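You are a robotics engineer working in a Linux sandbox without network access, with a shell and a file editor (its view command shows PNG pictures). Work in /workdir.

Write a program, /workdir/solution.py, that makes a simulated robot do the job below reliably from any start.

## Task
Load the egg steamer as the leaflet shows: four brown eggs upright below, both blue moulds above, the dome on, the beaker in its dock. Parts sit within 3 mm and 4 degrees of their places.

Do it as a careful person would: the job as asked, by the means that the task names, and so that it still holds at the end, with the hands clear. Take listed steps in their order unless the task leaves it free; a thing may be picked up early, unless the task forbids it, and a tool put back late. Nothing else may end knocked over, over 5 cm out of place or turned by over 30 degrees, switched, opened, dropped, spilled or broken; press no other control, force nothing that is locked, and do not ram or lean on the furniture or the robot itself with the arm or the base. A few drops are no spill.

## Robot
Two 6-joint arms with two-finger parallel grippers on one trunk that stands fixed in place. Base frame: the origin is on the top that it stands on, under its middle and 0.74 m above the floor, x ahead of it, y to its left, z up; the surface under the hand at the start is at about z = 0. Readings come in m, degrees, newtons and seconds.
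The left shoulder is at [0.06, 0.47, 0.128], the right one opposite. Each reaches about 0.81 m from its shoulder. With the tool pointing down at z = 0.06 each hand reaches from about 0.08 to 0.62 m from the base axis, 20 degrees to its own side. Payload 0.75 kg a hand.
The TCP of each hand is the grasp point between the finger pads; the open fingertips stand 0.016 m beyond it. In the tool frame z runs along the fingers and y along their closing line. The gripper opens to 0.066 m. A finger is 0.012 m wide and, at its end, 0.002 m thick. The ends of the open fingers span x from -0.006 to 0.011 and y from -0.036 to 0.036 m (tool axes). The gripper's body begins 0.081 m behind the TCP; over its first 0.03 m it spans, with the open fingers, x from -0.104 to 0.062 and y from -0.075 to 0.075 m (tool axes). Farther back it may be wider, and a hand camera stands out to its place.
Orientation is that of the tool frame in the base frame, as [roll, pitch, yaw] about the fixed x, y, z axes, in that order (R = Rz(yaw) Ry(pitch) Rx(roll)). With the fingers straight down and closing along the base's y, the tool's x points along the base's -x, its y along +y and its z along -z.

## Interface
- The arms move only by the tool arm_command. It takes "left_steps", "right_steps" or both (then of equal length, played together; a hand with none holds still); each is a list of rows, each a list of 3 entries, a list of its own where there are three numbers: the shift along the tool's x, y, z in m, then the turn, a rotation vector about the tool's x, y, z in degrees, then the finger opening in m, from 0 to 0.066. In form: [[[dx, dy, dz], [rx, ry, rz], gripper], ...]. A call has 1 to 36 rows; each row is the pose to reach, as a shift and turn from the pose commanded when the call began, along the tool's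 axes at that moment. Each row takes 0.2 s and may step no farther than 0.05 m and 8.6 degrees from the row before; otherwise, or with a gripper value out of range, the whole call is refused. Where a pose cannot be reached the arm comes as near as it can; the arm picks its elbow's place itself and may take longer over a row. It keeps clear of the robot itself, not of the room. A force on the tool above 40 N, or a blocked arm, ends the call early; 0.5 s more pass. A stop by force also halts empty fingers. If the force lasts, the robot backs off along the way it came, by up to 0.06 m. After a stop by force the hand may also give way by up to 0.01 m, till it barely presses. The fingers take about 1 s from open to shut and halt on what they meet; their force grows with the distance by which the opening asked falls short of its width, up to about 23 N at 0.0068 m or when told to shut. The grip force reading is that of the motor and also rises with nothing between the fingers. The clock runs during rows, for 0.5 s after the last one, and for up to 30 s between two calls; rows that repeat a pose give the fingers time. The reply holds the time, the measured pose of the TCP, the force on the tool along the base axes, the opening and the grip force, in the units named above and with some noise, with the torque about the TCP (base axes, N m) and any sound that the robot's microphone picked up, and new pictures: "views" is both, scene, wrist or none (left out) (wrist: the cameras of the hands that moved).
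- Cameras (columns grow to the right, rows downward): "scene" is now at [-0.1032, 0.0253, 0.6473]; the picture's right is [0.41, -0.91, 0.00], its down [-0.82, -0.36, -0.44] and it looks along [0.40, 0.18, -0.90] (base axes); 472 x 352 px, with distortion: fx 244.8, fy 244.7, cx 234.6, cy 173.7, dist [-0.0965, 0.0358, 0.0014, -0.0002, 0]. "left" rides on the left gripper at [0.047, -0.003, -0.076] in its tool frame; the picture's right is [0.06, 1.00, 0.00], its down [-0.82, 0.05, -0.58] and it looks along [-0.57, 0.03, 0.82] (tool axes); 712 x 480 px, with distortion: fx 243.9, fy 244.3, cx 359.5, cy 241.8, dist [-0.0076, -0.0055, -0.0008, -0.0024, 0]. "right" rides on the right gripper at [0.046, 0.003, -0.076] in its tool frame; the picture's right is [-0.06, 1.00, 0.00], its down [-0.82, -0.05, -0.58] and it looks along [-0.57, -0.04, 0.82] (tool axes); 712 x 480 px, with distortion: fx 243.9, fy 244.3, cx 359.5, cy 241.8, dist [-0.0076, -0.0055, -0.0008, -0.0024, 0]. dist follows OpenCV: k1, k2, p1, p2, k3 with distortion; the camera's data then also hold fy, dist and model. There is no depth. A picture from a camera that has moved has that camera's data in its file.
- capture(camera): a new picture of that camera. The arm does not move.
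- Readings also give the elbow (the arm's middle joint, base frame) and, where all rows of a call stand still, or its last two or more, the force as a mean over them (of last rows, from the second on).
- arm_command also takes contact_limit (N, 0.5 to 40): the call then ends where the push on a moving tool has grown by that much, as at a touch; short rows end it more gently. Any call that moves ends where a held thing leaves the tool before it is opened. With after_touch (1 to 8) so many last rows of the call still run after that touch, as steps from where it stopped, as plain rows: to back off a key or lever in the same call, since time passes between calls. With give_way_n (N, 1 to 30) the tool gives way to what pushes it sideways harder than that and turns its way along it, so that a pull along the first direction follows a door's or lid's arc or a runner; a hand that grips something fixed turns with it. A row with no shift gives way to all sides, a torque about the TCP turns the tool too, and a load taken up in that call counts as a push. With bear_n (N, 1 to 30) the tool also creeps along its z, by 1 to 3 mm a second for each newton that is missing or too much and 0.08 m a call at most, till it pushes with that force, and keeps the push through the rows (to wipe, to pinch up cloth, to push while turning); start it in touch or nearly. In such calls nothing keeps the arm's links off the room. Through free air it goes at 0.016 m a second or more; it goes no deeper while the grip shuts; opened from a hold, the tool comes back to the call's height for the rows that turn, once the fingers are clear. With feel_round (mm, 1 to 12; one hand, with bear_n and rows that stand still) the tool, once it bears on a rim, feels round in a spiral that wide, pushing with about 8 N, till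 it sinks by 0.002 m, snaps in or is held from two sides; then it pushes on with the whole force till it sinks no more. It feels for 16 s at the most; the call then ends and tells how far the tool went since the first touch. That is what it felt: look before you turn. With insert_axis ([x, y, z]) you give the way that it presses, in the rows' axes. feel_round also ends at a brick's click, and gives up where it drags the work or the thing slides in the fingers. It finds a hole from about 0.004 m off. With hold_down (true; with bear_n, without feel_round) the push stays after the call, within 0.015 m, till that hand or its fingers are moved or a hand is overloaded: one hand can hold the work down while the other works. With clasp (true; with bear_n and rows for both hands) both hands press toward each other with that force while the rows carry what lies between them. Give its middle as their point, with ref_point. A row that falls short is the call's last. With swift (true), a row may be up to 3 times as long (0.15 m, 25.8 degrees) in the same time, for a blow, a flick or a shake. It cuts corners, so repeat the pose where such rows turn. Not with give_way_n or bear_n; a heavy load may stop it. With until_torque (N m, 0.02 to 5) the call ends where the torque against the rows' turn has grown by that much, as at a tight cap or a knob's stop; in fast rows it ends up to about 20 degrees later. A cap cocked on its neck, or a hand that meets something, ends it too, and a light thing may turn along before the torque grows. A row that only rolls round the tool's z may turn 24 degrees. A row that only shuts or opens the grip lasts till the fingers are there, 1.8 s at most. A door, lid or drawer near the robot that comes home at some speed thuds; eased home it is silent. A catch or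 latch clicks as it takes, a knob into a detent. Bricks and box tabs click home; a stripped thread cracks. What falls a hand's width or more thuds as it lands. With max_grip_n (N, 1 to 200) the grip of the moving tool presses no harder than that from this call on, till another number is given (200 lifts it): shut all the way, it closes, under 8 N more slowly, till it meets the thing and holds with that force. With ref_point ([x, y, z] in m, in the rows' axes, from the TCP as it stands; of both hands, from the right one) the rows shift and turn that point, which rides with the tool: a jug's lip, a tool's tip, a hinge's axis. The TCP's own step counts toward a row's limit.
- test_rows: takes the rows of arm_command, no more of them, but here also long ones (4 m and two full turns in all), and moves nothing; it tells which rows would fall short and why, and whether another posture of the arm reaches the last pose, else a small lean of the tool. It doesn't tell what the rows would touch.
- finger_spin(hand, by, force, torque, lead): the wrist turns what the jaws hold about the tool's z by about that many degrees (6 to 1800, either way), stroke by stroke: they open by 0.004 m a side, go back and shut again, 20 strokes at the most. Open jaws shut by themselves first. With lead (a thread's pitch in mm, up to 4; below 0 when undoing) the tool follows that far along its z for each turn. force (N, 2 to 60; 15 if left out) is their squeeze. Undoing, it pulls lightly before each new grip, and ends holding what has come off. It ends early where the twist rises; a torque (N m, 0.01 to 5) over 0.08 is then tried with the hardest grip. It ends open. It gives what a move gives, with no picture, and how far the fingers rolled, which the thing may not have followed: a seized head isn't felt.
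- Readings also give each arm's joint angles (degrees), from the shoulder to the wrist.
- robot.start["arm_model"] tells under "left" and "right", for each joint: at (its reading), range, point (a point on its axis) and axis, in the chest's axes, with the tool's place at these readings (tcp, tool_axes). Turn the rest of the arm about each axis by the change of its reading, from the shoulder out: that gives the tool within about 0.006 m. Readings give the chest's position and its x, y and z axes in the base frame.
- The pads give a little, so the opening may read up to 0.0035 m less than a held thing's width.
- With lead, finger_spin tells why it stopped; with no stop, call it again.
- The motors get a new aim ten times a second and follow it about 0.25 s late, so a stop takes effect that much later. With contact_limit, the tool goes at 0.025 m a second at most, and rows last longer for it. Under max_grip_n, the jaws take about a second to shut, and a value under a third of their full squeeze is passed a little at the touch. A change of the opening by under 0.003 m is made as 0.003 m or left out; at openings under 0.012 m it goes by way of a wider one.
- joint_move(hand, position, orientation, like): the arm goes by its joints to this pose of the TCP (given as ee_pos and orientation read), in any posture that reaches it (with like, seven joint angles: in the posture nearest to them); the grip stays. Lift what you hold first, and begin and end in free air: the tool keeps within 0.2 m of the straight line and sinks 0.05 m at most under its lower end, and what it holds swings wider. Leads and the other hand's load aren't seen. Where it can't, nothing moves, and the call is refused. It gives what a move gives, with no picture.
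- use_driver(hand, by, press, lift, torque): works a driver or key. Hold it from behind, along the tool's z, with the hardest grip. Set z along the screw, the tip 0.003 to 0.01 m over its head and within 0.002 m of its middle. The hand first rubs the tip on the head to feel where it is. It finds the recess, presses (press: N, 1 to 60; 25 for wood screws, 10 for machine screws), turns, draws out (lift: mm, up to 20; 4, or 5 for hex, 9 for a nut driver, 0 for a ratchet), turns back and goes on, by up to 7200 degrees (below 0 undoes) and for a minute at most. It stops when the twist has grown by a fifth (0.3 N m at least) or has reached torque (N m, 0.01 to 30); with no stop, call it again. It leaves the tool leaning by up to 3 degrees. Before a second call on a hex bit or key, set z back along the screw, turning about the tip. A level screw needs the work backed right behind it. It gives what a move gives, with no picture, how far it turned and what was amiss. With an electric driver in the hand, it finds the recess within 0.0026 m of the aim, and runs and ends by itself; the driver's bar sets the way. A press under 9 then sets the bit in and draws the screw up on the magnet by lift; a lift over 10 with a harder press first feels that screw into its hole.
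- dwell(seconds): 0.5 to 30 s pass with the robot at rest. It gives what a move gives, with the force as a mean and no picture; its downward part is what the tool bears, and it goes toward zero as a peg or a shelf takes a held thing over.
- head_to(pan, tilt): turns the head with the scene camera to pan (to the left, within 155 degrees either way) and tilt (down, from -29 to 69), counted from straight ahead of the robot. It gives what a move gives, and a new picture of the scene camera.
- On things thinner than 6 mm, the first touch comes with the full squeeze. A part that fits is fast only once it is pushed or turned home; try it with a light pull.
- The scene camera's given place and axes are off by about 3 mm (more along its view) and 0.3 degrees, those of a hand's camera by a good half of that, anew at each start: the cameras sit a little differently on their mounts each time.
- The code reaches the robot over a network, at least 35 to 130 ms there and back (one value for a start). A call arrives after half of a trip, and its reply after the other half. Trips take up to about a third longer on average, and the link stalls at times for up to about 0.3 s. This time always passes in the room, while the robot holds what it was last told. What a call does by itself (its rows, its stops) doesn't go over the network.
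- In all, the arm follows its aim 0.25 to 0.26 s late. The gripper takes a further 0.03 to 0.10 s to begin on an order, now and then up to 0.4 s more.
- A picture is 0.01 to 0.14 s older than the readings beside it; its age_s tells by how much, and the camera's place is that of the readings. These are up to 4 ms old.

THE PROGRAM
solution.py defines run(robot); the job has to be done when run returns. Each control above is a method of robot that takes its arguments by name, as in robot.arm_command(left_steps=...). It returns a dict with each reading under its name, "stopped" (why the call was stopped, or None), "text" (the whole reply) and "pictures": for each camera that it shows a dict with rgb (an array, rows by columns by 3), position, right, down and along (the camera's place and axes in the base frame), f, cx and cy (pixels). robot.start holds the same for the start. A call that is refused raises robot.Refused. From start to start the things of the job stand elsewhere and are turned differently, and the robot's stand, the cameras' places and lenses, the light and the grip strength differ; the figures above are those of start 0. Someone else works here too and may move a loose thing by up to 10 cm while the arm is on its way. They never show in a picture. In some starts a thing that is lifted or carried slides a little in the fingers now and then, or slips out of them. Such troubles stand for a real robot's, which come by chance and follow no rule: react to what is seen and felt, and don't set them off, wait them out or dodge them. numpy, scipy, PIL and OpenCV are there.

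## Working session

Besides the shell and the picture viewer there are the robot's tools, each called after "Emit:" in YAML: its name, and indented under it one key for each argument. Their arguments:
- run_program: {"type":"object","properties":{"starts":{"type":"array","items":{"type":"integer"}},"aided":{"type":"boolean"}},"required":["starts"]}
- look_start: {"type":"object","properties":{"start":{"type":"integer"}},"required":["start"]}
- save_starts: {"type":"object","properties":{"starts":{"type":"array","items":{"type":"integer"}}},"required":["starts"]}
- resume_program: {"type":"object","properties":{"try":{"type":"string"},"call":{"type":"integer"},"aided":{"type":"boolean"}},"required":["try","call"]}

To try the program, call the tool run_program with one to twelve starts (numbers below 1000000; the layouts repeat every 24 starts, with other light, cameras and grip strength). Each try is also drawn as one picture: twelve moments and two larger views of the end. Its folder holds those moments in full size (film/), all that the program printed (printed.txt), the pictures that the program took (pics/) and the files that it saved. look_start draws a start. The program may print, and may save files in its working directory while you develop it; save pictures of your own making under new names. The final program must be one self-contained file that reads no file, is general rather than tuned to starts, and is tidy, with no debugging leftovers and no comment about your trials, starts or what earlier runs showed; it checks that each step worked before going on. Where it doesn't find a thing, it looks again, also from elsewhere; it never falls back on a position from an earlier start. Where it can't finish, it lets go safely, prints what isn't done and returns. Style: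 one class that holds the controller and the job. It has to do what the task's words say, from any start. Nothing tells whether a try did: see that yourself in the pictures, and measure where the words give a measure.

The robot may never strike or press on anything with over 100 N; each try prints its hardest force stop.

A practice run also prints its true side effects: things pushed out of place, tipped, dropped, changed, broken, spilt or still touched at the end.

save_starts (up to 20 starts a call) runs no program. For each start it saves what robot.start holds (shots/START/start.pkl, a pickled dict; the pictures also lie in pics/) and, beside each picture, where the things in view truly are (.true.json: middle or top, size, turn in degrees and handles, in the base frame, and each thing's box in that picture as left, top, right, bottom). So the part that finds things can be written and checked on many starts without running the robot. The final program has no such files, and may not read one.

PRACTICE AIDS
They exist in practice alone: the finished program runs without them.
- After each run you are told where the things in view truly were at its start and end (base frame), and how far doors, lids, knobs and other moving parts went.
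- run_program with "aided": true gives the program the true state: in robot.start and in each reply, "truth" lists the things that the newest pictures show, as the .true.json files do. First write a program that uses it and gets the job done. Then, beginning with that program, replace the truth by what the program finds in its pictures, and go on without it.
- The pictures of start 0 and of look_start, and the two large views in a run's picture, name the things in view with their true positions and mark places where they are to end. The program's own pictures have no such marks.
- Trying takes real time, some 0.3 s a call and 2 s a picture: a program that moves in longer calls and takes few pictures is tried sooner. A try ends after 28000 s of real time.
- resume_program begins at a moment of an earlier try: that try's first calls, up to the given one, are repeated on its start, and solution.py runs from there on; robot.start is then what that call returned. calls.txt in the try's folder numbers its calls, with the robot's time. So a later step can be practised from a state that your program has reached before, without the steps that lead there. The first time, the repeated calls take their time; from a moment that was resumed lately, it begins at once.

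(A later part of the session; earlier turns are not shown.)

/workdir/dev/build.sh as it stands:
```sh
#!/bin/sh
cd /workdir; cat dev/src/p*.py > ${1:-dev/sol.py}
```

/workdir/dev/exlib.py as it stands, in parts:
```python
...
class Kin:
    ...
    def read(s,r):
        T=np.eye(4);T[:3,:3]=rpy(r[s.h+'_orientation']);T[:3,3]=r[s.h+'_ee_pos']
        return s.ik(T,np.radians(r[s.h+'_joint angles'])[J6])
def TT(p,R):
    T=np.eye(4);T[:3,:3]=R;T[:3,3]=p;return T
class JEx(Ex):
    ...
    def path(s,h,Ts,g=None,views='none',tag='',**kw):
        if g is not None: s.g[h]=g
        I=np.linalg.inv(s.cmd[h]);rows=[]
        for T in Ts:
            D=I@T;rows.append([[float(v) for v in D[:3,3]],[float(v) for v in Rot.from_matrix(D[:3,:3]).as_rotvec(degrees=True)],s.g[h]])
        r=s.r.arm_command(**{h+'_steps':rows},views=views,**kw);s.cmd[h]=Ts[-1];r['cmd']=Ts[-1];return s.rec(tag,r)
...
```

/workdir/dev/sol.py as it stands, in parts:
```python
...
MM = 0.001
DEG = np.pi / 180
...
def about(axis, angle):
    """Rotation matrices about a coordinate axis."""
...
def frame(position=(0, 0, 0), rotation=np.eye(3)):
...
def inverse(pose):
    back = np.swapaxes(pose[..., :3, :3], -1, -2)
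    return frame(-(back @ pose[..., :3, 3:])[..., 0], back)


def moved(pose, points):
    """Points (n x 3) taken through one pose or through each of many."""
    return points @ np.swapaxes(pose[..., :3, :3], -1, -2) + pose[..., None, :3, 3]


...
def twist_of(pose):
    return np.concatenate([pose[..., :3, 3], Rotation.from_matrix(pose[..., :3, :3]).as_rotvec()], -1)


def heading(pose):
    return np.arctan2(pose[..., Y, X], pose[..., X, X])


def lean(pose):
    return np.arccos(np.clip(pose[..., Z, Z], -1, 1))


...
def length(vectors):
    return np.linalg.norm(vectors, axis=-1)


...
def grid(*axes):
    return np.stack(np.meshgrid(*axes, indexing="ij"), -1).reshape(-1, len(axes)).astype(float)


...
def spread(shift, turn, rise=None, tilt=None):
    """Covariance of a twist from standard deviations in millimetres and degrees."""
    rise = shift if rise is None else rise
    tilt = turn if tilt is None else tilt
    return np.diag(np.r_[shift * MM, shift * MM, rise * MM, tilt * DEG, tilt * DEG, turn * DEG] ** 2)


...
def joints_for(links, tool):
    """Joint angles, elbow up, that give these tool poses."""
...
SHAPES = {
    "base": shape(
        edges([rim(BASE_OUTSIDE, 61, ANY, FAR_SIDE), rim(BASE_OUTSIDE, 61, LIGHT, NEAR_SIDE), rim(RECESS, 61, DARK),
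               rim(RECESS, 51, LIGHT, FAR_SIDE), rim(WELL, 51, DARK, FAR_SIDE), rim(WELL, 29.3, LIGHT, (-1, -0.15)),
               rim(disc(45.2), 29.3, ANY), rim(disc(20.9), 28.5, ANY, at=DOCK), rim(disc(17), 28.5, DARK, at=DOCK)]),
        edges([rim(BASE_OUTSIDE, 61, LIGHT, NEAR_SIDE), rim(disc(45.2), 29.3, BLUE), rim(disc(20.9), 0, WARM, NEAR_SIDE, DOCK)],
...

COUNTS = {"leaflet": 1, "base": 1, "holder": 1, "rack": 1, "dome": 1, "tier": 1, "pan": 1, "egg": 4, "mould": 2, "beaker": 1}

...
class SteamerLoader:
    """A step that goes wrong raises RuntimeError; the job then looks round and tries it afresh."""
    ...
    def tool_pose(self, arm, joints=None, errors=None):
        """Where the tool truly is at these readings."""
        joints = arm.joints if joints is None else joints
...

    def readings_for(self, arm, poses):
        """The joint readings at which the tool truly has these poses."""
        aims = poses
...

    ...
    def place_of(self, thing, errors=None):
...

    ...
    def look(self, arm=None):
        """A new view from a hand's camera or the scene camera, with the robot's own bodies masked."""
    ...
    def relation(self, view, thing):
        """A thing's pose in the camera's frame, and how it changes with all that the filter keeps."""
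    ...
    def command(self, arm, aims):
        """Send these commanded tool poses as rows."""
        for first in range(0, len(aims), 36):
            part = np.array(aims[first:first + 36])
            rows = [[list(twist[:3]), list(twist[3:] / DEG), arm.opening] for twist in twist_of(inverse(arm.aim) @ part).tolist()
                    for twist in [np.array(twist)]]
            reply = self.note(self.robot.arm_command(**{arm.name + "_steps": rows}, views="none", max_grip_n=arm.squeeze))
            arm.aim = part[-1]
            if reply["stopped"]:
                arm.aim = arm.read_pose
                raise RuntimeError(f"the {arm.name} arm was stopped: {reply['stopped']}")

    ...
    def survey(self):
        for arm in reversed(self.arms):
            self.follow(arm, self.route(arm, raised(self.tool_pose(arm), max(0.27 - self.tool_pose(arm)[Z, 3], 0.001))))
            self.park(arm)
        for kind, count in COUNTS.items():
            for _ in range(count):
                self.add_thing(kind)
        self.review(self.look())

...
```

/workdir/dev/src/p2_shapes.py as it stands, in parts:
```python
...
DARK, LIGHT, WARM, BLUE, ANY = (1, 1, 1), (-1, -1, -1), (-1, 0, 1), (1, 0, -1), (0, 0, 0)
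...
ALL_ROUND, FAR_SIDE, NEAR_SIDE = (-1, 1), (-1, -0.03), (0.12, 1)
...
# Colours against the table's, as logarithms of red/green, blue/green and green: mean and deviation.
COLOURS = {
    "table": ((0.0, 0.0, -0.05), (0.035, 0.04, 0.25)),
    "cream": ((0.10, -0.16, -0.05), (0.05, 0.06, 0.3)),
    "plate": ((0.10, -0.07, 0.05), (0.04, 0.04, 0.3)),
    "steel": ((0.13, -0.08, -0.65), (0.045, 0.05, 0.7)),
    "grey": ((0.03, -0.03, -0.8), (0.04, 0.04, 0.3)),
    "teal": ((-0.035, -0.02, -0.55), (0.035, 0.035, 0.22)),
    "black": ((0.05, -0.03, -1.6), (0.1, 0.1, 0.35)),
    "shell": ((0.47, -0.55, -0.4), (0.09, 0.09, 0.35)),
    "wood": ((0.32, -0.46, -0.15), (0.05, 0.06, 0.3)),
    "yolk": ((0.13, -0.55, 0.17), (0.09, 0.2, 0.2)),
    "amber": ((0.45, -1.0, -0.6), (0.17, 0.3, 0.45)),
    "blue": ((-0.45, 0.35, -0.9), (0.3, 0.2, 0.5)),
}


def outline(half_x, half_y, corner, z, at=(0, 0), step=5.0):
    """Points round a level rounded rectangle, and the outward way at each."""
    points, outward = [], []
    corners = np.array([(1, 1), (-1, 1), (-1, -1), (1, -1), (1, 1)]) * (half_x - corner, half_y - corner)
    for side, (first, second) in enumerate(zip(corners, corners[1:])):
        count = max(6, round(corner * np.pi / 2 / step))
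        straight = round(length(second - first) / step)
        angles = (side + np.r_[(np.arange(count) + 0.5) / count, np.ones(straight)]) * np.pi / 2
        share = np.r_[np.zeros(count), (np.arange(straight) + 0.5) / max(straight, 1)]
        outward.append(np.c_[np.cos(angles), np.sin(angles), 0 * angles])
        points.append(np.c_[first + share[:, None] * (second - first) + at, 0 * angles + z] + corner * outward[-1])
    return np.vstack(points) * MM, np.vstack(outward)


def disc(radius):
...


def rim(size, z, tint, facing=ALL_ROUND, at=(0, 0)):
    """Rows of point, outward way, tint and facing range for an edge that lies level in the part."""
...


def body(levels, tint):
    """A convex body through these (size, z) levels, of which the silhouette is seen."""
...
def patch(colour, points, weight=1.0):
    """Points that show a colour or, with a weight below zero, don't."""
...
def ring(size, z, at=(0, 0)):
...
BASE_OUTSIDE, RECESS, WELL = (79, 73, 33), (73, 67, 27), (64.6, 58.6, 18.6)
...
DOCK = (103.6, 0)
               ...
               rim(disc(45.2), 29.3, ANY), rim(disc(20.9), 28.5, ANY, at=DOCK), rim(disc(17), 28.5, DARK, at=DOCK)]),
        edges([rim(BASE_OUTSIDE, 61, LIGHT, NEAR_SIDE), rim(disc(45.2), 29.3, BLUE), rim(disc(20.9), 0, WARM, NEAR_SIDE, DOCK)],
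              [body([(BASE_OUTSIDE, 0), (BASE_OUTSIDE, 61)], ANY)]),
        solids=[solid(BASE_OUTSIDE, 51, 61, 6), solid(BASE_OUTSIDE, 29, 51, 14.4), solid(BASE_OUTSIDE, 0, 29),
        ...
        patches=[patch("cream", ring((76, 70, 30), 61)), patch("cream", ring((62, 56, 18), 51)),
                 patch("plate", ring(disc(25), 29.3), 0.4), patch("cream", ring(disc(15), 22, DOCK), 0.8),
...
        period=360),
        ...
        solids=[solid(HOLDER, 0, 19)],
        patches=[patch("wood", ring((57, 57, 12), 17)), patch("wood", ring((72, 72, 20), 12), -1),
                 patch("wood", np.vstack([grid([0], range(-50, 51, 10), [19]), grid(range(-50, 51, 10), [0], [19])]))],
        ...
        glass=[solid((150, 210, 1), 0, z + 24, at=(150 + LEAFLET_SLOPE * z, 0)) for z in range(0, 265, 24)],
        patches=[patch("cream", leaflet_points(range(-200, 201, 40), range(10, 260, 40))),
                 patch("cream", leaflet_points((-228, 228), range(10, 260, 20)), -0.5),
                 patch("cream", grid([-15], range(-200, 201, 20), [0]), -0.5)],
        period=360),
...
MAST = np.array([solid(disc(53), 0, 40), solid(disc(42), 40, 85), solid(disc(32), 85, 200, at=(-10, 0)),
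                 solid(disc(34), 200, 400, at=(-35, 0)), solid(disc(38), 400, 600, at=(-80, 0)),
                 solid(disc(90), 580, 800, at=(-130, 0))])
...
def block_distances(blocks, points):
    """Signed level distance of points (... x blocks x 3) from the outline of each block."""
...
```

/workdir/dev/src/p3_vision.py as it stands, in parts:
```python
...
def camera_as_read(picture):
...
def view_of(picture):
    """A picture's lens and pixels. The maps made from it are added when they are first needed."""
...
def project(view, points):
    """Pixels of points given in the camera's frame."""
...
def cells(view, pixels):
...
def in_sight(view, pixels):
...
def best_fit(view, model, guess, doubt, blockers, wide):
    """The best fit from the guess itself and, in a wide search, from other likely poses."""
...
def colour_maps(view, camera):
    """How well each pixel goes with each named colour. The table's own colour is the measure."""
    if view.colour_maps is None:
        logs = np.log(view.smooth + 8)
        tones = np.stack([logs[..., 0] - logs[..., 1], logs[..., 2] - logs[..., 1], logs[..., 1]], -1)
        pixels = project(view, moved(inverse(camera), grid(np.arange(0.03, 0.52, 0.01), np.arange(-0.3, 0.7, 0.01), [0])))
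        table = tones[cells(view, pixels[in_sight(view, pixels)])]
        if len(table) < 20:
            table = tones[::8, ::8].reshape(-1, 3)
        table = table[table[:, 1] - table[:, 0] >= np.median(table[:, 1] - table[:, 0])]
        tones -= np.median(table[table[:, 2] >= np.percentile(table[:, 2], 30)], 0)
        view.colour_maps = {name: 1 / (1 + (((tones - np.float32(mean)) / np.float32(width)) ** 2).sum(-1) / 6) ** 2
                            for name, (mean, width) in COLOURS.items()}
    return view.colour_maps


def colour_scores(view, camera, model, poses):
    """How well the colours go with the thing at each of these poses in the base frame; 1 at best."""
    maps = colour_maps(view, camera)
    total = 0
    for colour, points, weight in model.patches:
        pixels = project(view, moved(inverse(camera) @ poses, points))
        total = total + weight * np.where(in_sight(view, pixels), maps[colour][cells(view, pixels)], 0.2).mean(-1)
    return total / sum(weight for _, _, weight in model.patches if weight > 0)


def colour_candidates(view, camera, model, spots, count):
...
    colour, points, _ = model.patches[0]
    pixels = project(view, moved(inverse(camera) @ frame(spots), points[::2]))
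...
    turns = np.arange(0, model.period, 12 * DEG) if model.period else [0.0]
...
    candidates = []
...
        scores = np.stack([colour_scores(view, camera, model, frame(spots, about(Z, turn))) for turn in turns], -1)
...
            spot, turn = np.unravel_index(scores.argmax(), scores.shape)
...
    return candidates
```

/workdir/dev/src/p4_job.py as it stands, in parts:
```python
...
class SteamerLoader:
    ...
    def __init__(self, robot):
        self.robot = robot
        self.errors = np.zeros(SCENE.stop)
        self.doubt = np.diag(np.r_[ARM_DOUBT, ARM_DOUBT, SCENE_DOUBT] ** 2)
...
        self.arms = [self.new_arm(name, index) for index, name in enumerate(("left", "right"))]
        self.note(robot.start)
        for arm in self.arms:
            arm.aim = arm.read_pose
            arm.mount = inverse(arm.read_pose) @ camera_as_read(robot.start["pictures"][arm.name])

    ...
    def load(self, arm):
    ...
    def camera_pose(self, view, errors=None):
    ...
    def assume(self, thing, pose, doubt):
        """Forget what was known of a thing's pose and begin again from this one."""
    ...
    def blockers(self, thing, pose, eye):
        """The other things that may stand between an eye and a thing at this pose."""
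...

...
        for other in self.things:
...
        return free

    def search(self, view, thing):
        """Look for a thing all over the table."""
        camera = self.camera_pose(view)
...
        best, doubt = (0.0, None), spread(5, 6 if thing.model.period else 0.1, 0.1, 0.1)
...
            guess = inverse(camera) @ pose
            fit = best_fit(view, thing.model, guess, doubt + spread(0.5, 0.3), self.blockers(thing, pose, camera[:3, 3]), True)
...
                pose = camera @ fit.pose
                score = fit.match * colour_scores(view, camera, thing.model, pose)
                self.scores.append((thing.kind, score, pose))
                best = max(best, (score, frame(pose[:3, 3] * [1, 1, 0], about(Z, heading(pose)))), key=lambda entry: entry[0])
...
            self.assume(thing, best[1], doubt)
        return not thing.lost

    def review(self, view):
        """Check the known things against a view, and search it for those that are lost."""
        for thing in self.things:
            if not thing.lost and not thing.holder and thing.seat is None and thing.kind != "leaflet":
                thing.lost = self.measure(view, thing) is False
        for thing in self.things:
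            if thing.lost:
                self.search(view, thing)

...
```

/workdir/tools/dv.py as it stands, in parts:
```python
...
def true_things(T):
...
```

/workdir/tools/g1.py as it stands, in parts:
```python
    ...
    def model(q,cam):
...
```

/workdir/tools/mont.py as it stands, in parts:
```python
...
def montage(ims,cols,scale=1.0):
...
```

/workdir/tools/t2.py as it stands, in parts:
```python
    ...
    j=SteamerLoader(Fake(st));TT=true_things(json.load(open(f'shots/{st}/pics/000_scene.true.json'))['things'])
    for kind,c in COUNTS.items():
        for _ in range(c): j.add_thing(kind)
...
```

```bash
cd /workdir; python - <<'E'
p='dev/src/p3_vision.py';s=open(p).read()
a=s.index('def colour_candidates(')
s=s[:a]+'''def colour_candidates(view, camera, model, spots, count):
    """Upright poses at a few of these spots (n x 3) where the colours suggest the thing, each in all quarter turns."""
    colour, points, _ = model.patches[0]
    pixels = project(view, moved(inverse(camera) @ frame(spots), points[::2]))
    promise = (colour_maps(view, camera)[colour][cells(view, pixels)] * in_sight(view, pixels)).mean(-1)
    spots = spots[promise > 0.5 * promise.max()]
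    turns = np.arange(0, model.period, 12 * DEG) if model.period else [0.0]
    quarters = np.arange(0, model.period - DEG, np.pi / 2) if model.period else [0.0]
    candidates = []
    if len(spots):
        scores = np.stack([colour_scores(view, camera, model, frame(spots, about(Z, turn))) for turn in turns], -1)
        while len(candidates) < count * len(quarters) and scores.max() > 0.1:
            spot, turn = np.unravel_index(scores.argmax(), scores.shape)
            candidates += [frame(spots[spot], about(Z, turns[turn] + quarter)) for quarter in quarters]
            scores[length(spots - spots[spot]) < max(0.025, 0.4 * model.radius)] = 0
    return candidates


'''
open(p,'w').write(s)
p='dev/src/p4_job.py';s=open(p).read()
s=s.replace('''TABLE_SPOTS = grid(np.arange(-0.04, 0.68, 0.005), np.arange(-0.36, 0.80, 0.005), [0])
''','')
a=s.index('    def search(');b=s.index('    def review(')
s=s[:a]+'''    def vacant(self, spots, kind):
        """Whether a thing of this kind could have its middle at each of these spots on the table."""
        free = (block_distances(MAST[:1], spots[:, None])[:, 0] > 0)
        for other in self.things:
            if not other.lost and not other.holder and (other.kind, kind) != ("holder", "egg"):
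                free &= block_distances(other.model.blocks, moved(inverse(other.pose), spots)[:, None]).min(-1) > 0.008
        return free

    def search(self, view, thing):
        """Look for a thing all over the table."""
        camera = self.camera_pose(view)
        spacing = 0.005 if thing.model.radius < 0.05 else 0.01
        spots = grid(np.arange(-0.04, 0.68, spacing), np.arange(-0.36, 0.78, spacing), [0])
        if thing.kind == "leaflet":
            spots = spots[(spots[:, X] > 0.4) & (spots[:, Y] > -0.1)]
        best, doubt = (0.0, None), spread(5, 6 if thing.model.period else 0.1, 0.1, 0.1)
        for pose in colour_candidates(view, camera, thing.model, spots[self.vacant(spots, thing.kind)], 3):
            guess = inverse(camera) @ pose
            fit = best_fit(view, thing.model, guess, doubt + spread(0.5, 0.3), self.blockers(thing, pose, camera[:3, 3]), True)
            if fit and fit.count >= 20 and self.vacant((camera @ fit.pose)[None, :3, 3], thing.kind):
                pose = camera @ fit.pose
                score = fit.match * colour_scores(view, camera, thing.model, pose)
                self.scores.append((thing.kind, score, pose))
                best = max(best, (score, frame(pose[:3, 3] * [1, 1, 0], about(Z, heading(pose)))), key=lambda entry: entry[0])
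        if best[0] > 0.17:
            self.assume(thing, best[1], doubt)
        return not thing.lost

'''+s[b:]
s=s.replace("        self.things = []\n","        self.things, self.scores = [], []\n")
open(p,'w').write(s)
p='dev/src/p2_shapes.py';s=open(p).read()
s=s.replace('''patch("cream", ring((150, 100, 50), 15, (10, 0)), -0.5)],''','''patch("cream", ring((150, 100, 50), 15, (10, 0)), -0.5), patch("cream", ring(disc(32), 15, DOCK), -0.5)],''')
open(p,'w').write(s)
E
dev/build.sh; python tools/t2.py; python - <<'E'
import sys;sys.path.insert(0,'tools')
from dv import *
ims=[]
for st in range(24):
    S=pickle.load(open(f'shots/{st}/start.pkl','rb'));p=S['pictures']['scene'];v=view_of(p);C=camera_as_read(p)
    for k,P in true_things(json.load(open(f'shots/{st}/pics/000_scene.true.json'))['things']):
        if k=='beaker':
            u,w=project(v,moved(inverse(C)@P,np.array([[0,0,.03]])))[0].astype(int);ims.append(p['rgb'][w-18:w+18,u-18:u+18,::-1])
cv2.imwrite('v/a.png',montage(ims,12,3))
E
```

```text
0 7.2s rack:LOST | beaker:LOST
1 7.4s leaflet:LOST | bas 85 3/179!!!
2 6.9s leaflet:LOST | base:LOST | beaker:LOST
3 6.9s leaflet:LOST
4 7.2s leaflet:LOST | bas 84 12/-8!!! | beaker:LOST
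5 7.6s beaker:LOST
6 7.6s leaflet:LOST | base:LOST
7 9.2s bas 85 4/180!!!
8 8.6s 
9 8.9s bas 85 4/179!!! | bea 54 5
10 9.4s 
11 8.8s leaflet:LOST
12 8.3s leaflet:LOST
13 7.6s leaflet:LOST | tier:LOST | bea 54 3
14 8.3s 
15 8.1s 
16 7.1s leaflet:LOST | bas 65 4/179!!! | beaker:LOST
17 7.9s 
18 8.4s rack:LOST
19 7.8s leaflet:LOST | base:LOST
20 8.9s bas 66 3/178!!!
21 9.0s bas 75 2/173!!! | tie 45 13/31!!!
22 7.5s bas 75 8/178!!!
23 7.1s leaflet:LOST
24 7.4s rack:LOST | beaker:LOST
25 8.6s bas 75 4/179!!!
26 8.3s leaflet:LOST | bas 85 3/180!!! | beaker:LOST
27 8.1s leaflet:LOST | tie 78 14/1!!!
('base', np.False_) [0.07 0.09 0.12 0.15 0.21]
('base', np.True_) [0.14 0.29 0.37 0.42 0.43]
('beaker', np.False_) [0.01 0.02 0.05 0.08 0.08]
('beaker', np.True_) [0.1  0.14 0.22 0.3  0.4 ]
('dome', np.False_) [0.06 0.1  0.15 0.19 0.21]
('dome', np.True_) [0.42 0.44 0.5  0.63 0.66]
('egg', np.False_) [-0.02 -0.02  0.06  0.09  0.09]
('egg', np.True_) [0.64 0.72 0.81 0.86 0.89]
('holder', np.False_) [0.05 0.05 0.07 0.09 0.1 ]
('holder', np.True_) [0.3  0.34 0.42 0.5  0.57]
('mould', np.False_) [0.03 0.04 0.05 0.06 0.07]
('mould', np.True_) [0.41 0.44 0.66 0.72 0.75]
('pan', np.False_) [0.09 0.11 0.16 0.2  0.35]
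('pan', np.True_) [0.37 0.47 0.61 0.7  0.75]
('rack', np.False_) [0.03 0.06 0.09 0.12 0.15]
('rack', np.True_) [0.13 0.22 0.42 0.48 0.58]
('tier', np.False_) [0.13 0.15 0.17 0.21 0.36]
('tier', np.True_) [0.16 0.34 0.47 0.53 0.61]
```

View /workdir/v/a.png

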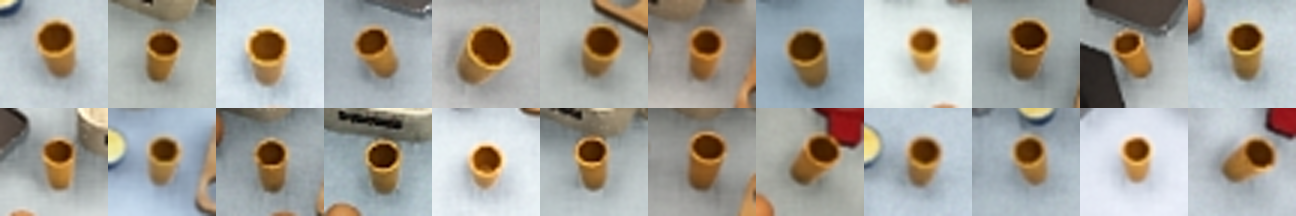

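```bash
cd /workdir; cat > tools/t3.py <<'E'
from dv import *
import sol
class Fake:
    def __init__(s,st): s.start=pickle.load(open(f'shots/{st}/start.pkl','rb'))
    def capture(s,camera): return s.start
D={};Sc={}
for st in range(28):
    j=SteamerLoader(Fake(st));J=json.load(open(f'shots/{st}/pics/000_scene.true.json'))['things'];TT=true_things(J)
    for t in J:
        if t['name']=='leaflet' and t['centre'][1]>0: TT.append(('leaflet',frame([*t['centre'][:2],0],about(Z,(t['yaw']+90)*DEG))@frame((-.0965,0,0))))
    v=j.look();C=j.camera_pose(v);colour_maps(v,C)
    logs=np.log(v.smooth+8);tones=np.stack([logs[...,0]-logs[...,1],logs[...,2]-logs[...,1],logs[...,1]],-1)
    px=project(v,moved(inverse(C),grid(np.arange(0.03,.52,.01),np.arange(-.3,.7,.01),[0])));tb=tones[cells(v,px[in_sight(v,px)])];tb=tb[tb[:,1]-tb[:,0]>=np.median(tb[:,1]-tb[:,0])];tones-=np.median(tb[tb[:,2]>=np.percentile(tb[:,2],30)],0)
    for k,P in TT:
        m=SHAPES[k];f=best_fit(v,m,inverse(C)@P,spread(5,2,1,.3),[],True)
        if not f: continue
        for i,(c,pts,w) in enumerate(m.patches):
            px=project(v,moved(f.pose,pts));px=px[in_sight(v,px)]
            if len(px): D.setdefault((k,i,c,w),[]).append(tones[cells(v,px)]);Sc.setdefault((k,i,c,w),[]).append(v.colour_maps[c][cells(v,px)].mean())
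for k,a in D.items():
    a=np.vstack(a);print(k,'score',np.percentile(Sc[k],[0,50,100]),*((np.median(a,0),(np.percentile(a,88,axis=0)-np.percentile(a,12,axis=0))/2.35) if k[3]>0 else ()))
E
python tools/t3.py
```

```text
('base', 0, 'cream', 1.0) score [0.53 0.81 0.89] [ 0.1  -0.14  0.1 ] [0.02 0.03 0.1 ]
('base', 1, 'cream', 1.0) score [0.28 0.43 0.62] [ 0.16 -0.25 -0.2 ] [0.03 0.06 0.24]
('base', 2, 'plate', 0.4) score [0.48 0.86 0.98] [ 0.11 -0.08 -0.06] [0.01 0.01 0.08]
('base', 3, 'cream', 0.8) score [0.36 0.47 0.71] [ 0.15 -0.22 -0.27] [0.04 0.07 0.31]
('base', 4, 'cream', -0.5) score [0.14 0.18 0.26]
('base', 5, 'cream', -0.5) score [0.27 0.39 0.47]
('pan', 0, 'steel', 1.0) score [0.65 0.8  0.89] [ 0.13 -0.07 -1.04] [0.02 0.02 0.25]
('pan', 1, 'steel', 0.5) score [0.66 0.82 0.95] [ 0.15 -0.09 -0.95] [0.02 0.02 0.14]
('pan', 2, 'steel', -1) score [0.09 0.11 0.18]
('rack', 0, 'grey', 1.0) score [0.5  0.76 0.89] [ 0.01 -0.02 -0.86] [0.02 0.02 0.16]
('rack', 1, 'grey', 0.4) score [0.47 0.76 0.95] [ 0.02 -0.02 -0.97] [0.01 0.02 0.19]
('rack', 2, 'grey', -1) score [0.24 0.37 0.55]
('rack', 3, 'grey', -0.5) score [0.21 0.28 0.54]
('egg', 0, 'shell', 1.0) score [0.53 0.79 0.89] [ 0.46 -0.52 -0.36] [0.05 0.05 0.19]
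('egg', 1, 'shell', -0.6) score [0.01 0.01 0.35]
('tier', 0, 'grey', 1.0) score [0.73 0.82 0.94] [ 0.03 -0.03 -0.79] [0.01 0.01 0.19]
('tier', 1, 'grey', 1.0) score [0.76 0.87 0.95] [ 0.03 -0.03 -0.79] [0.01 0.01 0.15]
('tier', 2, 'grey', -0.7) score [0.22 0.27 0.41]
('mould', 0, 'yolk', 1.0) score [0.43 0.72 0.89] [ 0.16 -0.58  0.14] [0.08 0.16 0.07]
('mould', 1, 'yolk', -0.6) score [0.05 0.11 0.15]
('dome', 0, 'teal', 1.0) score [0.58 0.74 0.91] [-0.05 -0.01 -0.66] [0.02 0.01 0.1 ]
('dome', 1, 'black', 0.7) score [0.74 0.88 0.95] [ 0.07 -0.03 -1.69] [0.03 0.02 0.17]
('dome', 2, 'teal', -0.5) score [0.28 0.45 0.62]
('beaker', 0, 'amber', 1.0) score [0.28 0.44 0.62] [ 0.45 -0.99 -0.7 ] [0.17 0.46 0.47]
('beaker', 1, 'amber', -0.5) score [0.05 0.06 0.09]
('holder', 0, 'wood', 1.0) score [0.19 0.35 0.48] [ 0.29 -0.36 -0.25] [0.07 0.07 0.13]
('holder', 1, 'wood', -1) score [0.   0.01 0.02]
('holder', 2, 'wood', 1.0) score [0.71 0.79 0.9 ] [ 0.32 -0.46 -0.19] [0.04 0.03 0.12]
('leaflet', 0, 'cream', 1.0) score [0.59 0.62 0.69] [ 0.12 -0.11 -0.03] [0.02 0.02 0.27]
('leaflet', 1, 'cream', -0.5) score [0.07 0.1  0.12]
('leaflet', 2, 'cream', -0.5) score [0.14 0.25 0.43]
```

```bash
cd /workdir; python - <<'E'
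p='dev/src/p2_shapes.py';s=open(p).read()
a=s.index('COLOURS = {');b=s.index('def outline(')
s=s[:a]+'''COLOURS = {
    "table": ((0.0, 0.0, -0.1), (0.03, 0.035, 0.2)),
    "cream": ((0.13, -0.2, -0.1), (0.04, 0.07, 0.3)),
    "paper": ((0.115, -0.1, 0.0), (0.03, 0.03, 0.25)),
    "steel": ((0.13, -0.08, -0.7), (0.035, 0.035, 0.6)),
    "grey": ((0.02, -0.025, -0.82), (0.03, 0.03, 0.24)),
    "teal": ((-0.045, -0.015, -0.62), (0.03, 0.03, 0.18)),
    "black": ((0.06, -0.03, -1.6), (0.1, 0.1, 0.35)),
    "shell": ((0.47, -0.54, -0.38), (0.08, 0.08, 0.3)),
    "wood": ((0.31, -0.44, -0.19), (0.05, 0.06, 0.25)),
    "yolk": ((0.15, -0.57, 0.15), (0.09, 0.18, 0.16)),
    "amber": ((0.45, -1.05, -0.6), (0.18, 0.42, 0.5)),
}


'''+s[b:]
s=s.replace('patch("plate"','patch("paper"').replace('patch("cream", leaflet','patch("paper", leaflet').replace('patch("cream", grid([-15]','patch("paper", grid([-15]').replace("ring((57, 57, 12), 17)","ring((56, 56, 14), 19)")
s=s.replace('''rim(disc(45.2), 29.3, BLUE), rim(disc(20.9), 0, WARM, NEAR_SIDE, DOCK)],
              [body([(BASE_OUTSIDE, 0), (BASE_OUTSIDE, 61)], ANY)]),''','''rim(disc(45.2), 29.3, BLUE), rim(disc(15), 28.5, DARK, at=DOCK),
               rim(disc(20.9), 0, WARM, NEAR_SIDE, DOCK)], [body([(BASE_OUTSIDE, 0), (BASE_OUTSIDE, 61)], ANY)]),''')
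s=s.replace(''', patch("cream", ring(disc(32), 15, DOCK), -0.5)]''',']').replace('patch("cream", ring(disc(15), 22, DOCK), 0.8)','patch("cream", ring(disc(15), 22, DOCK), 1.5)')
open(p,'w').write(s)
p='dev/src/p3_vision.py';s=open(p).read()
s=s.replace('''        view.colour_maps = {name: 1 / (1 + (((tones - np.float32(mean)) / np.float32(width)) ** 2).sum(-1) / 6) ** 2
                            for name, (mean, width) in COLOURS.items()}
''','''        likeness = {name: 1 / (1 + (((tones - np.float32(mean)) / np.float32(width)) ** 2).sum(-1) / 8) ** 3
                    for name, (mean, width) in COLOURS.items()}
        view.colour_maps = {name: 1.2 * like / (like + (name != "table") * likeness["table"] + 0.2) for name, like in likeness.items()}
''')
s=s.replace("return total / sum(weight for _, _, weight in model.patches if weight > 0)","return total / sum(weight for _, _, weight in model.patches if weight > 0)")
open(p,'w').write(s)
E
dev/build.sh; python tools/t2.py
```

```text
0 8.1s bea 57 6
1 8.4s 
2 8.0s leaflet:LOST | bea 57 8
3 8.6s 
4 7.9s bea 47 5
5 8.2s bea 56 4
6 8.2s leaflet:LOST | tie 36 27/50!!!
7 8.9s 
8 8.9s bas 68 6/9!!!
9 8.6s bea 57 6
10 8.7s 
11 8.6s 
12 8.3s leaflet:LOST
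13 8.9s bea 58 3
14 8.7s 
15 8.6s 
16 7.6s leaflet:LOST | bas 67 5/-178!!! | bea 47 3
17 8.0s 
18 8.0s 
19 7.7s leaflet:LOST | bas 47 255/-91!!!
20 8.0s 
21 8.5s 
22 8.1s 
23 8.1s 
24 8.3s bas 78 5/8!!!
25 8.3s 
26 8.1s tie 46 27/52!!!
27 8.2s tie 78 14/1!!!
('base', np.False_) [0.12 0.13 0.16 0.23 0.34]
('base', np.True_) [0.33 0.45 0.57 0.61 0.64]
('beaker', np.False_) [0.03 0.04 0.1  0.13 0.15]
('beaker', np.True_) [0.25 0.32 0.39 0.46 0.5 ]
('dome', np.False_) [0.12 0.21 0.26 0.31 0.35]
('dome', np.True_) [0.52 0.57 0.63 0.68 0.72]
('egg', np.False_) [-0.02 -0.02  0.11  0.14  0.15]
('egg', np.True_) [0.84 0.88 0.93 0.95 0.96]
('holder', np.False_) [0.07 0.07 0.1  0.11 0.14]
('holder', np.True_) [0.42 0.47 0.6  0.72 0.8 ]
('mould', np.False_) [0.02 0.06 0.08 0.11 0.11]
('mould', np.True_) [0.59 0.72 0.8  0.86 0.9 ]
('pan', np.False_) [0.1  0.12 0.22 0.26 0.28]
('pan', np.True_) [0.45 0.63 0.75 0.83 0.88]
('rack', np.False_) [0.07 0.1  0.12 0.16 0.17]
('rack', np.True_) [0.18 0.37 0.58 0.66 0.69]
('tier', np.False_) [0.13 0.15 0.19 0.24 0.39]
('tier', np.True_) [0.15 0.33 0.51 0.55 0.62]
```

```bash
cd /workdir; python - <<'E'
p='dev/src/p4_job.py';s=open(p).read()
s=s.replace('''COUNTS = {"leaflet": 1, "base": 1, "holder": 1, "rack": 1, "dome": 1, "tier": 1, "pan": 1, "egg": 4, "mould": 2, "beaker": 1}''','''# What is looked for, in this order: how many there are, and the least score that counts as a find.
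SOUGHT = {"leaflet": (1, 0.25), "base": (1, 0.38), "holder": (1, 0.25), "rack": (1, 0.27), "dome": (1, 0.42),
          "tier": (1, 0.3), "pan": (1, 0.36), "egg": (4, 0.45), "mould": (2, 0.35), "beaker": (1, 0.2)}''')
s=s.replace("if best[0] > 0.17:","if best[0] > SOUGHT[thing.kind][1]:")
s=s.replace('''            rows = [[list(twist[:3]), list(twist[3:] / DEG), arm.opening] for twist in twist_of(inverse(arm.aim) @ part).tolist()
                    for twist in [np.array(twist)]]
''','''            rows = [[twist[:3].tolist(), (twist[3:] / DEG).tolist(), arm.opening] for twist in twist_of(inverse(arm.aim) @ part)]
''')
open(p,'w').write(s)
p='dev/src/p5_job.py';s=open(p).read()
s=s.replace("for kind, count in COUNTS.items():","for kind, (count, _) in SOUGHT.items():")
open(p,'w').write(s)
p='tools/t2.py';s=open(p).read()
s=s.replace("for kind,c in COUNTS.items():","for kind,(c,_) in SOUGHT.items():")
open(p,'w').write(s)
E
cat > dev/devlog.py <<'E'


# ======================================================================= DEV LOGGING (not in the final program)
import pickle, traceback, time
np.set_printoptions(precision=1, suppress=True, linewidth=200)
LOG, EVENTS = [], []
U6 = np.repeat([MM, DEG], 3)


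class Tap:
    def __init__(s, robot):
        s.robot, s.start, s.t = robot, robot.start, 0
        s.keep('start', {}, robot.start)

    def keep(s, name, kw, r):
        s.t = r.get('t', s.t)
        LOG.append((name, kw, {**r, 'pictures': {c: {k: v for k, v in p.items() if k != 'rgb'} for c, p in r.get('pictures', {}).items()}}))

    def __getattr__(s, name):
        def call(**kw):
            r = getattr(s.robot, name)(**kw)
            s.keep(name, kw, r)
            return r
        return call


class Dev(SteamerLoader):
    def say(s, *a):
        print(f'[{len(LOG) - 1} t{s.robot.t:.0f}]', *a)

    def fit(s, view, thing, *a, **k):
        f = super().fit(view, thing, *a, **k)
        s.fits.append(f)
        return f

    def absorb(s, view, thing, fit):
        EVENTS.append(dict(ev='fit', call=len(LOG) - 1, arm=view.arm and view.arm.name, joints=view.joints, kind=thing.kind, slot=thing.slot.start, held=bool(thing.holder),
                           load=s.load(view.arm) if view.arm else 0, fit=fit, seat=thing.seat, guess=s.relation(view, thing)[0], place=s.place_of(thing), errors=s.errors.copy(),
                           others=[(o.kind, s.place_of(o)) for o in s.things if o is not thing and not o.lost], camera=s.camera_pose(view), gap=view.arm and view.arm.gap))
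        super().absorb(view, thing, fit)

    def measure(s, view, thing, *a, **k):
        s.fits = []
        guess = s.relation(view, thing)[0]
        r = super().measure(view, thing, *a, **k)
        fs = [f for f in s.fits if f]
        EVENTS.append(dict(ev='measure', call=len(LOG) - 1, arm=view.arm and view.arm.name, kind=thing.kind, result=r, guess=guess, fits=fs, gap=view.arm and view.arm.gap,
                           others=[(o.kind, inverse(s.camera_pose(view)) @ s.place_of(o)) for o in s.things if o is not thing and not o.lost]))
        if fs and (view.arm or not r) or a and a[0] is not None:
            s.say('   see', view.arm.name[0] if view.arm else 'S', thing.kind + '*' * bool(thing.holder), r, *[f'n{f.count} m{f.match:.2f} s{f.strain:.0f}' for f in fs],
                  twist_of(inverse(guess) @ fs[-1].pose) / U6 if fs else '')
        return r

    def search(s, view, thing, *a, **k):
        n = len(s.scores)
        r = super().search(view, thing, *a, **k)
        s.say('search', thing.kind, r, thing.pose[:3, 3] * 1e3, round(heading(thing.pose) / DEG), [round(float(x), 2) for x in sorted((x[1] for x in s.scores[n:]), reverse=True)[:3]])
        return r

    def follow(s, arm, path, *a, **k):
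        before = arm.joints, arm.aim, arm.lag_bias.copy()
        try:
            super().follow(arm, path, *a, **k)
        finally:
            T = s.tool_pose(arm)
            EVENTS.append(dict(ev='move', call=len(LOG) - 1, arm=arm.name, before=before, joints=arm.joints, aim=arm.aim, goal=path[-1], got=T, load=s.load(arm), a=a, k=k,
                               want=s.readings_for(arm, path[-1])))
            s.say('  move', arm.name[0], path[-1][:3, 3] * 1e3, 'miss', (T[:3, 3] - path[-1][:3, 3]) * 1e3, twist_of(T @ inverse(path[-1]))[3:] / DEG, 'F', LOG[-1][2].get(arm.name + '_force'))

    def set_fingers(s, arm, *a, **k):
        super().set_fingers(arm, *a, **k)
        s.say('  fingers', a, 'gap', arm.gap, LOG[-1][2][arm.name + '_finger_force'])

    def take(s, arm, thing, grasp, *a, **k):
        T = thing.pose @ grasp
        s.say('TAKE', arm.name, thing.kind, thing.pose[:3, 3] * 1e3, 'joints', joints_for(arm.links, T) / DEG, 'lean', round(180 - lean(T) / DEG))
        return super().take(arm, thing, grasp, *a, **k)

    def put(s, arm, *a, **k):
        s.say('PUT', arm.name, arm.held.kind)
        return super().put(arm, *a, **k)


def run(robot):
    job = Dev(Tap(robot))
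    t0 = time.process_time()
    try:
        job.run()
    except Exception:
        print(traceback.format_exc())
    for arm in job.arms:
        print(arm.name, 'errors', np.round(job.errors[arm.slot][:6] / DEG, 2).tolist(), np.round(job.errors[arm.slot][6:12] / DEG, 2).tolist(), job.errors[arm.slot][12:18] / U6, np.round(arm.lag_bias / DEG, 2).tolist())
    print('cpu', time.process_time() - t0, 'calls', len(LOG), 'pictures', sum(n == 'capture' for n, _, _ in LOG))
    pickle.dump((LOG, EVENTS), open('log.pkl', 'wb'))
E
cat > dev/build.sh <<'E'
#!/bin/sh
# dev/sol.py = clean program; solution.py = with dev logging unless "final"
cd /workdir; cat dev/src/p*.py > dev/sol.py
if [ "$1" = final ]; then cp dev/sol.py solution.py; else cat dev/sol.py dev/devlog.py > solution.py; fi
E
dev/build.sh
```

```text
(no output)
```

Emit:
run_program:
  starts: [0]
  aided: true

```text
start 0: the program ran to its end; ended at 77 s after 53 calls; force stops 0; side effects: es rack is still touched; picture: runs/009_start0/film.png
truly, at the start (base frame, m): egg steamer base middle [0.367, 0.244, 0.031], turned -92.0 degrees; water pan middle [0.265, 0.435, 0.01], turned -90.0 degrees; egg rack middle [0.506, 0.58, 0.025], turned -165.0 degrees; brown egg middle [0.096, 0.021, 0.028], turned 125.0 degrees; brown egg middle [0.107, 0.098, 0.028], turned -41.0 degrees; brown egg middle [0.153, -0.089, 0.028], turned 26.0 degrees; brown egg middle [0.299, 0.011, 0.031], turned -90.0 degrees; upper tier middle [0.419, 0.047, 0.045], turned -86.0 degrees; blue egg bite mould middle [0.24, 0.165, 0.015], turned 22.0 degrees; blue egg bite mould middle [0.167, 0.287, 0.015], turned -49.0 degrees; steamer dome middle [0.266, 0.608, 0.034], turned 87.0 degrees; water beaker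 middle [0.128, 0.204, 0.03], turned 128.0 degrees; waffle iron base middle [0.382, -0.49, 0.045], turned -90.0 degrees; leaflet middle [0.619, -0.46, 0.133], turned -90.0 degrees; upper waffle plate middle [0.44, -0.305, 0.023], turned -90.0 degrees; lower waffle plate middle [0.305, -0.305, 0.006], turned -90.0 degrees
truly, at the end (base frame, m): egg steamer base middle [0.367, 0.244, 0.031], turned -92.0 degrees; water pan middle [0.369, 0.268, 0.038], turned -92.0 degrees; egg rack middle [0.367, 0.266, 0.081], turned 88.0 degrees; brown egg middle [0.096, 0.021, 0.028], turned 125.0 degrees; brown egg middle [0.107, 0.098, 0.028], turned -41.0 degrees; brown egg middle [0.153, -0.089, 0.028], turned 26.0 degrees; brown egg middle [0.299, 0.011, 0.031], turned -90.0 degrees; upper tier middle [0.419, 0.047, 0.045], turned -86.0 degrees; blue egg bite mould middle [0.24, 0.165, 0.015], turned 22.0 degrees; blue egg bite mould middle [0.167, 0.287, 0.015], turned -49.0 degrees; steamer dome middle [0.266, 0.608, 0.034], turned 87.0 degrees; water beaker middle [0.128, 0.204, 0.03], turned 128.0 degrees; leaflet middle [0.615, 0.26, 0.133], turned -92.0 degrees; wooden egg holder middle [0.265, 0.045, 0.01], turned -90.0 degrees; clamp knob middle [0.21, -0.4, 0.011], turned -90.0 degrees; waffle iron base middle [0.382, -0.49, 0.045], turned -90.0 degrees
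 -0.1  0.5 -0.1  0.1 -0.1]
[43 t63] PUT left rack
[44 t69]   move l [266.8 217.2 138.3] miss [ 0.7  1.4 -3. ] [ 0.9 -0.7  0. ] F [-2.9, 4.0, -1.5]
[45 t69]    see l base True n153 m0.67 s2 [ 0.5 -0.5 -0.8 -0.2  0.2 -0.1]
[45 t69]    see l rack* True n105 m0.67 s1 [-0.1 -0.1  0.1  0.3  0.   0. ]
[45 t69]    see l tier True n98 m0.82 s1 [ 0.2  0.1  0.4 -0.1  0.3 -0.1]
[46 t70]   move l [366.9 267.1 128.2] miss [ 0.2  0.8 -0.6] [ 0.1 -0.2 -0.1] F [-4.3, 1.7, -0.6]
[47 t70]    see l base True n30 m0.88 s2 [ 0.3  0.3 -0.1  0.1 -0.1 -0.2]
[47 t70]    see l rack* True n106 m0.53 s0 n106 m0.53 s0 [-0.  -0.1 -0.3  0.1  0.  -0.1]
[47 t70]    see l tier True n53 m0.80 s2 [-0.2  0.1 -1.   0.1 -0.1  0. ]
[48 t72]   move l [367.1 267.1 111.5] miss [ 0.8  0.5 -0.3] [ 0.1 -0.2 -0.1] F [0.2, -0.8, 1.3]
[49 t73]   move l [367.1 267.1 111.5] miss [ 0.8  0.8 -0.5] [ 0.2 -0.1  0.5] F [1.6, -0.3, 0.7]
[50 t74]   move l [367.1 267.1 111.5] miss [-0.5  0.5 -0.5] [0.1 0.2 0.2] F [5.3, -3.4, -0.1]
[51 t75]   move l [367.1 267.1 111.5] miss [ 0.3 -0.1 -0. ] [-0.  -0.  -0.3] F [2.3, -1.1, -2.6]
[52 t76]   move l [367.1 267.1  97. ] miss [-1.6 -0.2  8. ] [ 0.  -0.1 -0.5] F [-8.1, 5.6, 21.0]
[53 t76]    see l base True n90 m0.68 s1 [ 0.3 -0.2  0.1 -0.1 -0.1 -0. ]
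[53 t76]    see l rack* False n106 m0.39 s19 n106 m0.40 s1 [ 0.1  3.1  0.9  4.6 -1.1  0.4]
[53 t76]    see l tier True n65 m0.80 s4 [-0.3  0.2 -1.1  0.1 -0.   0.2]
Traceback (most recent call last):
  File "solution.py", line 1364, in run
    job.run()
    ~~~~~~~^^
  File "solution.py", line 1271, in run
    self.work_on(task)
    ~~~~~~~~~~~~^^^^^^
  File "solution.py", line 1264, in work_on
    self.put(arm, task)
    ~~~~~~~~^^^^^^^^^^^
  File "solution.py", line 1357, in put
    return super().put(arm, *a, **k)
           ~~~~~~~~~~~^^^^^^^^^^^^^^
  File "solution.py", line 1229, in put
    self.check_hold(arm, host)
    ~~~~~~~~~~~~~~~^^^^^^^^^^^
  File "solution.py", line 1204, in check_hold
    raise RuntimeError(f"the {thing.kind} isn't in the fingers as it was")
RuntimeError: the rack isn't in the fingers as it was

left errors [0.04, 0.05, 0.02, 0.74, 0.97, 0.14] [0.0, 0.01, -0.08, -0.07, -0.01, 0.0] [-0.6  0.7 -1.4  0.   0.   0. ] [[0.13, 0.55, 0.21, -0.25, 0.08, 0.19], [-0.04, 0.51, 0.15, 0.23, -0.07, -0.01]]
right errors [0.0, 0.0, 0.0, 0.0, 0.0, 0.0] [0.0, 0.0, 0.0, 0.0, 0.0, 0.0] [0. 0. 0. 0. 0. 0.] [[0.0, 0.18, 0.18, 0.0, 0.18, 0.0], [-0.1, 0.14, -0.08, -0.03, -0.04, 0.0]]
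cpu 10.27292435 calls 54 pictures 17
```

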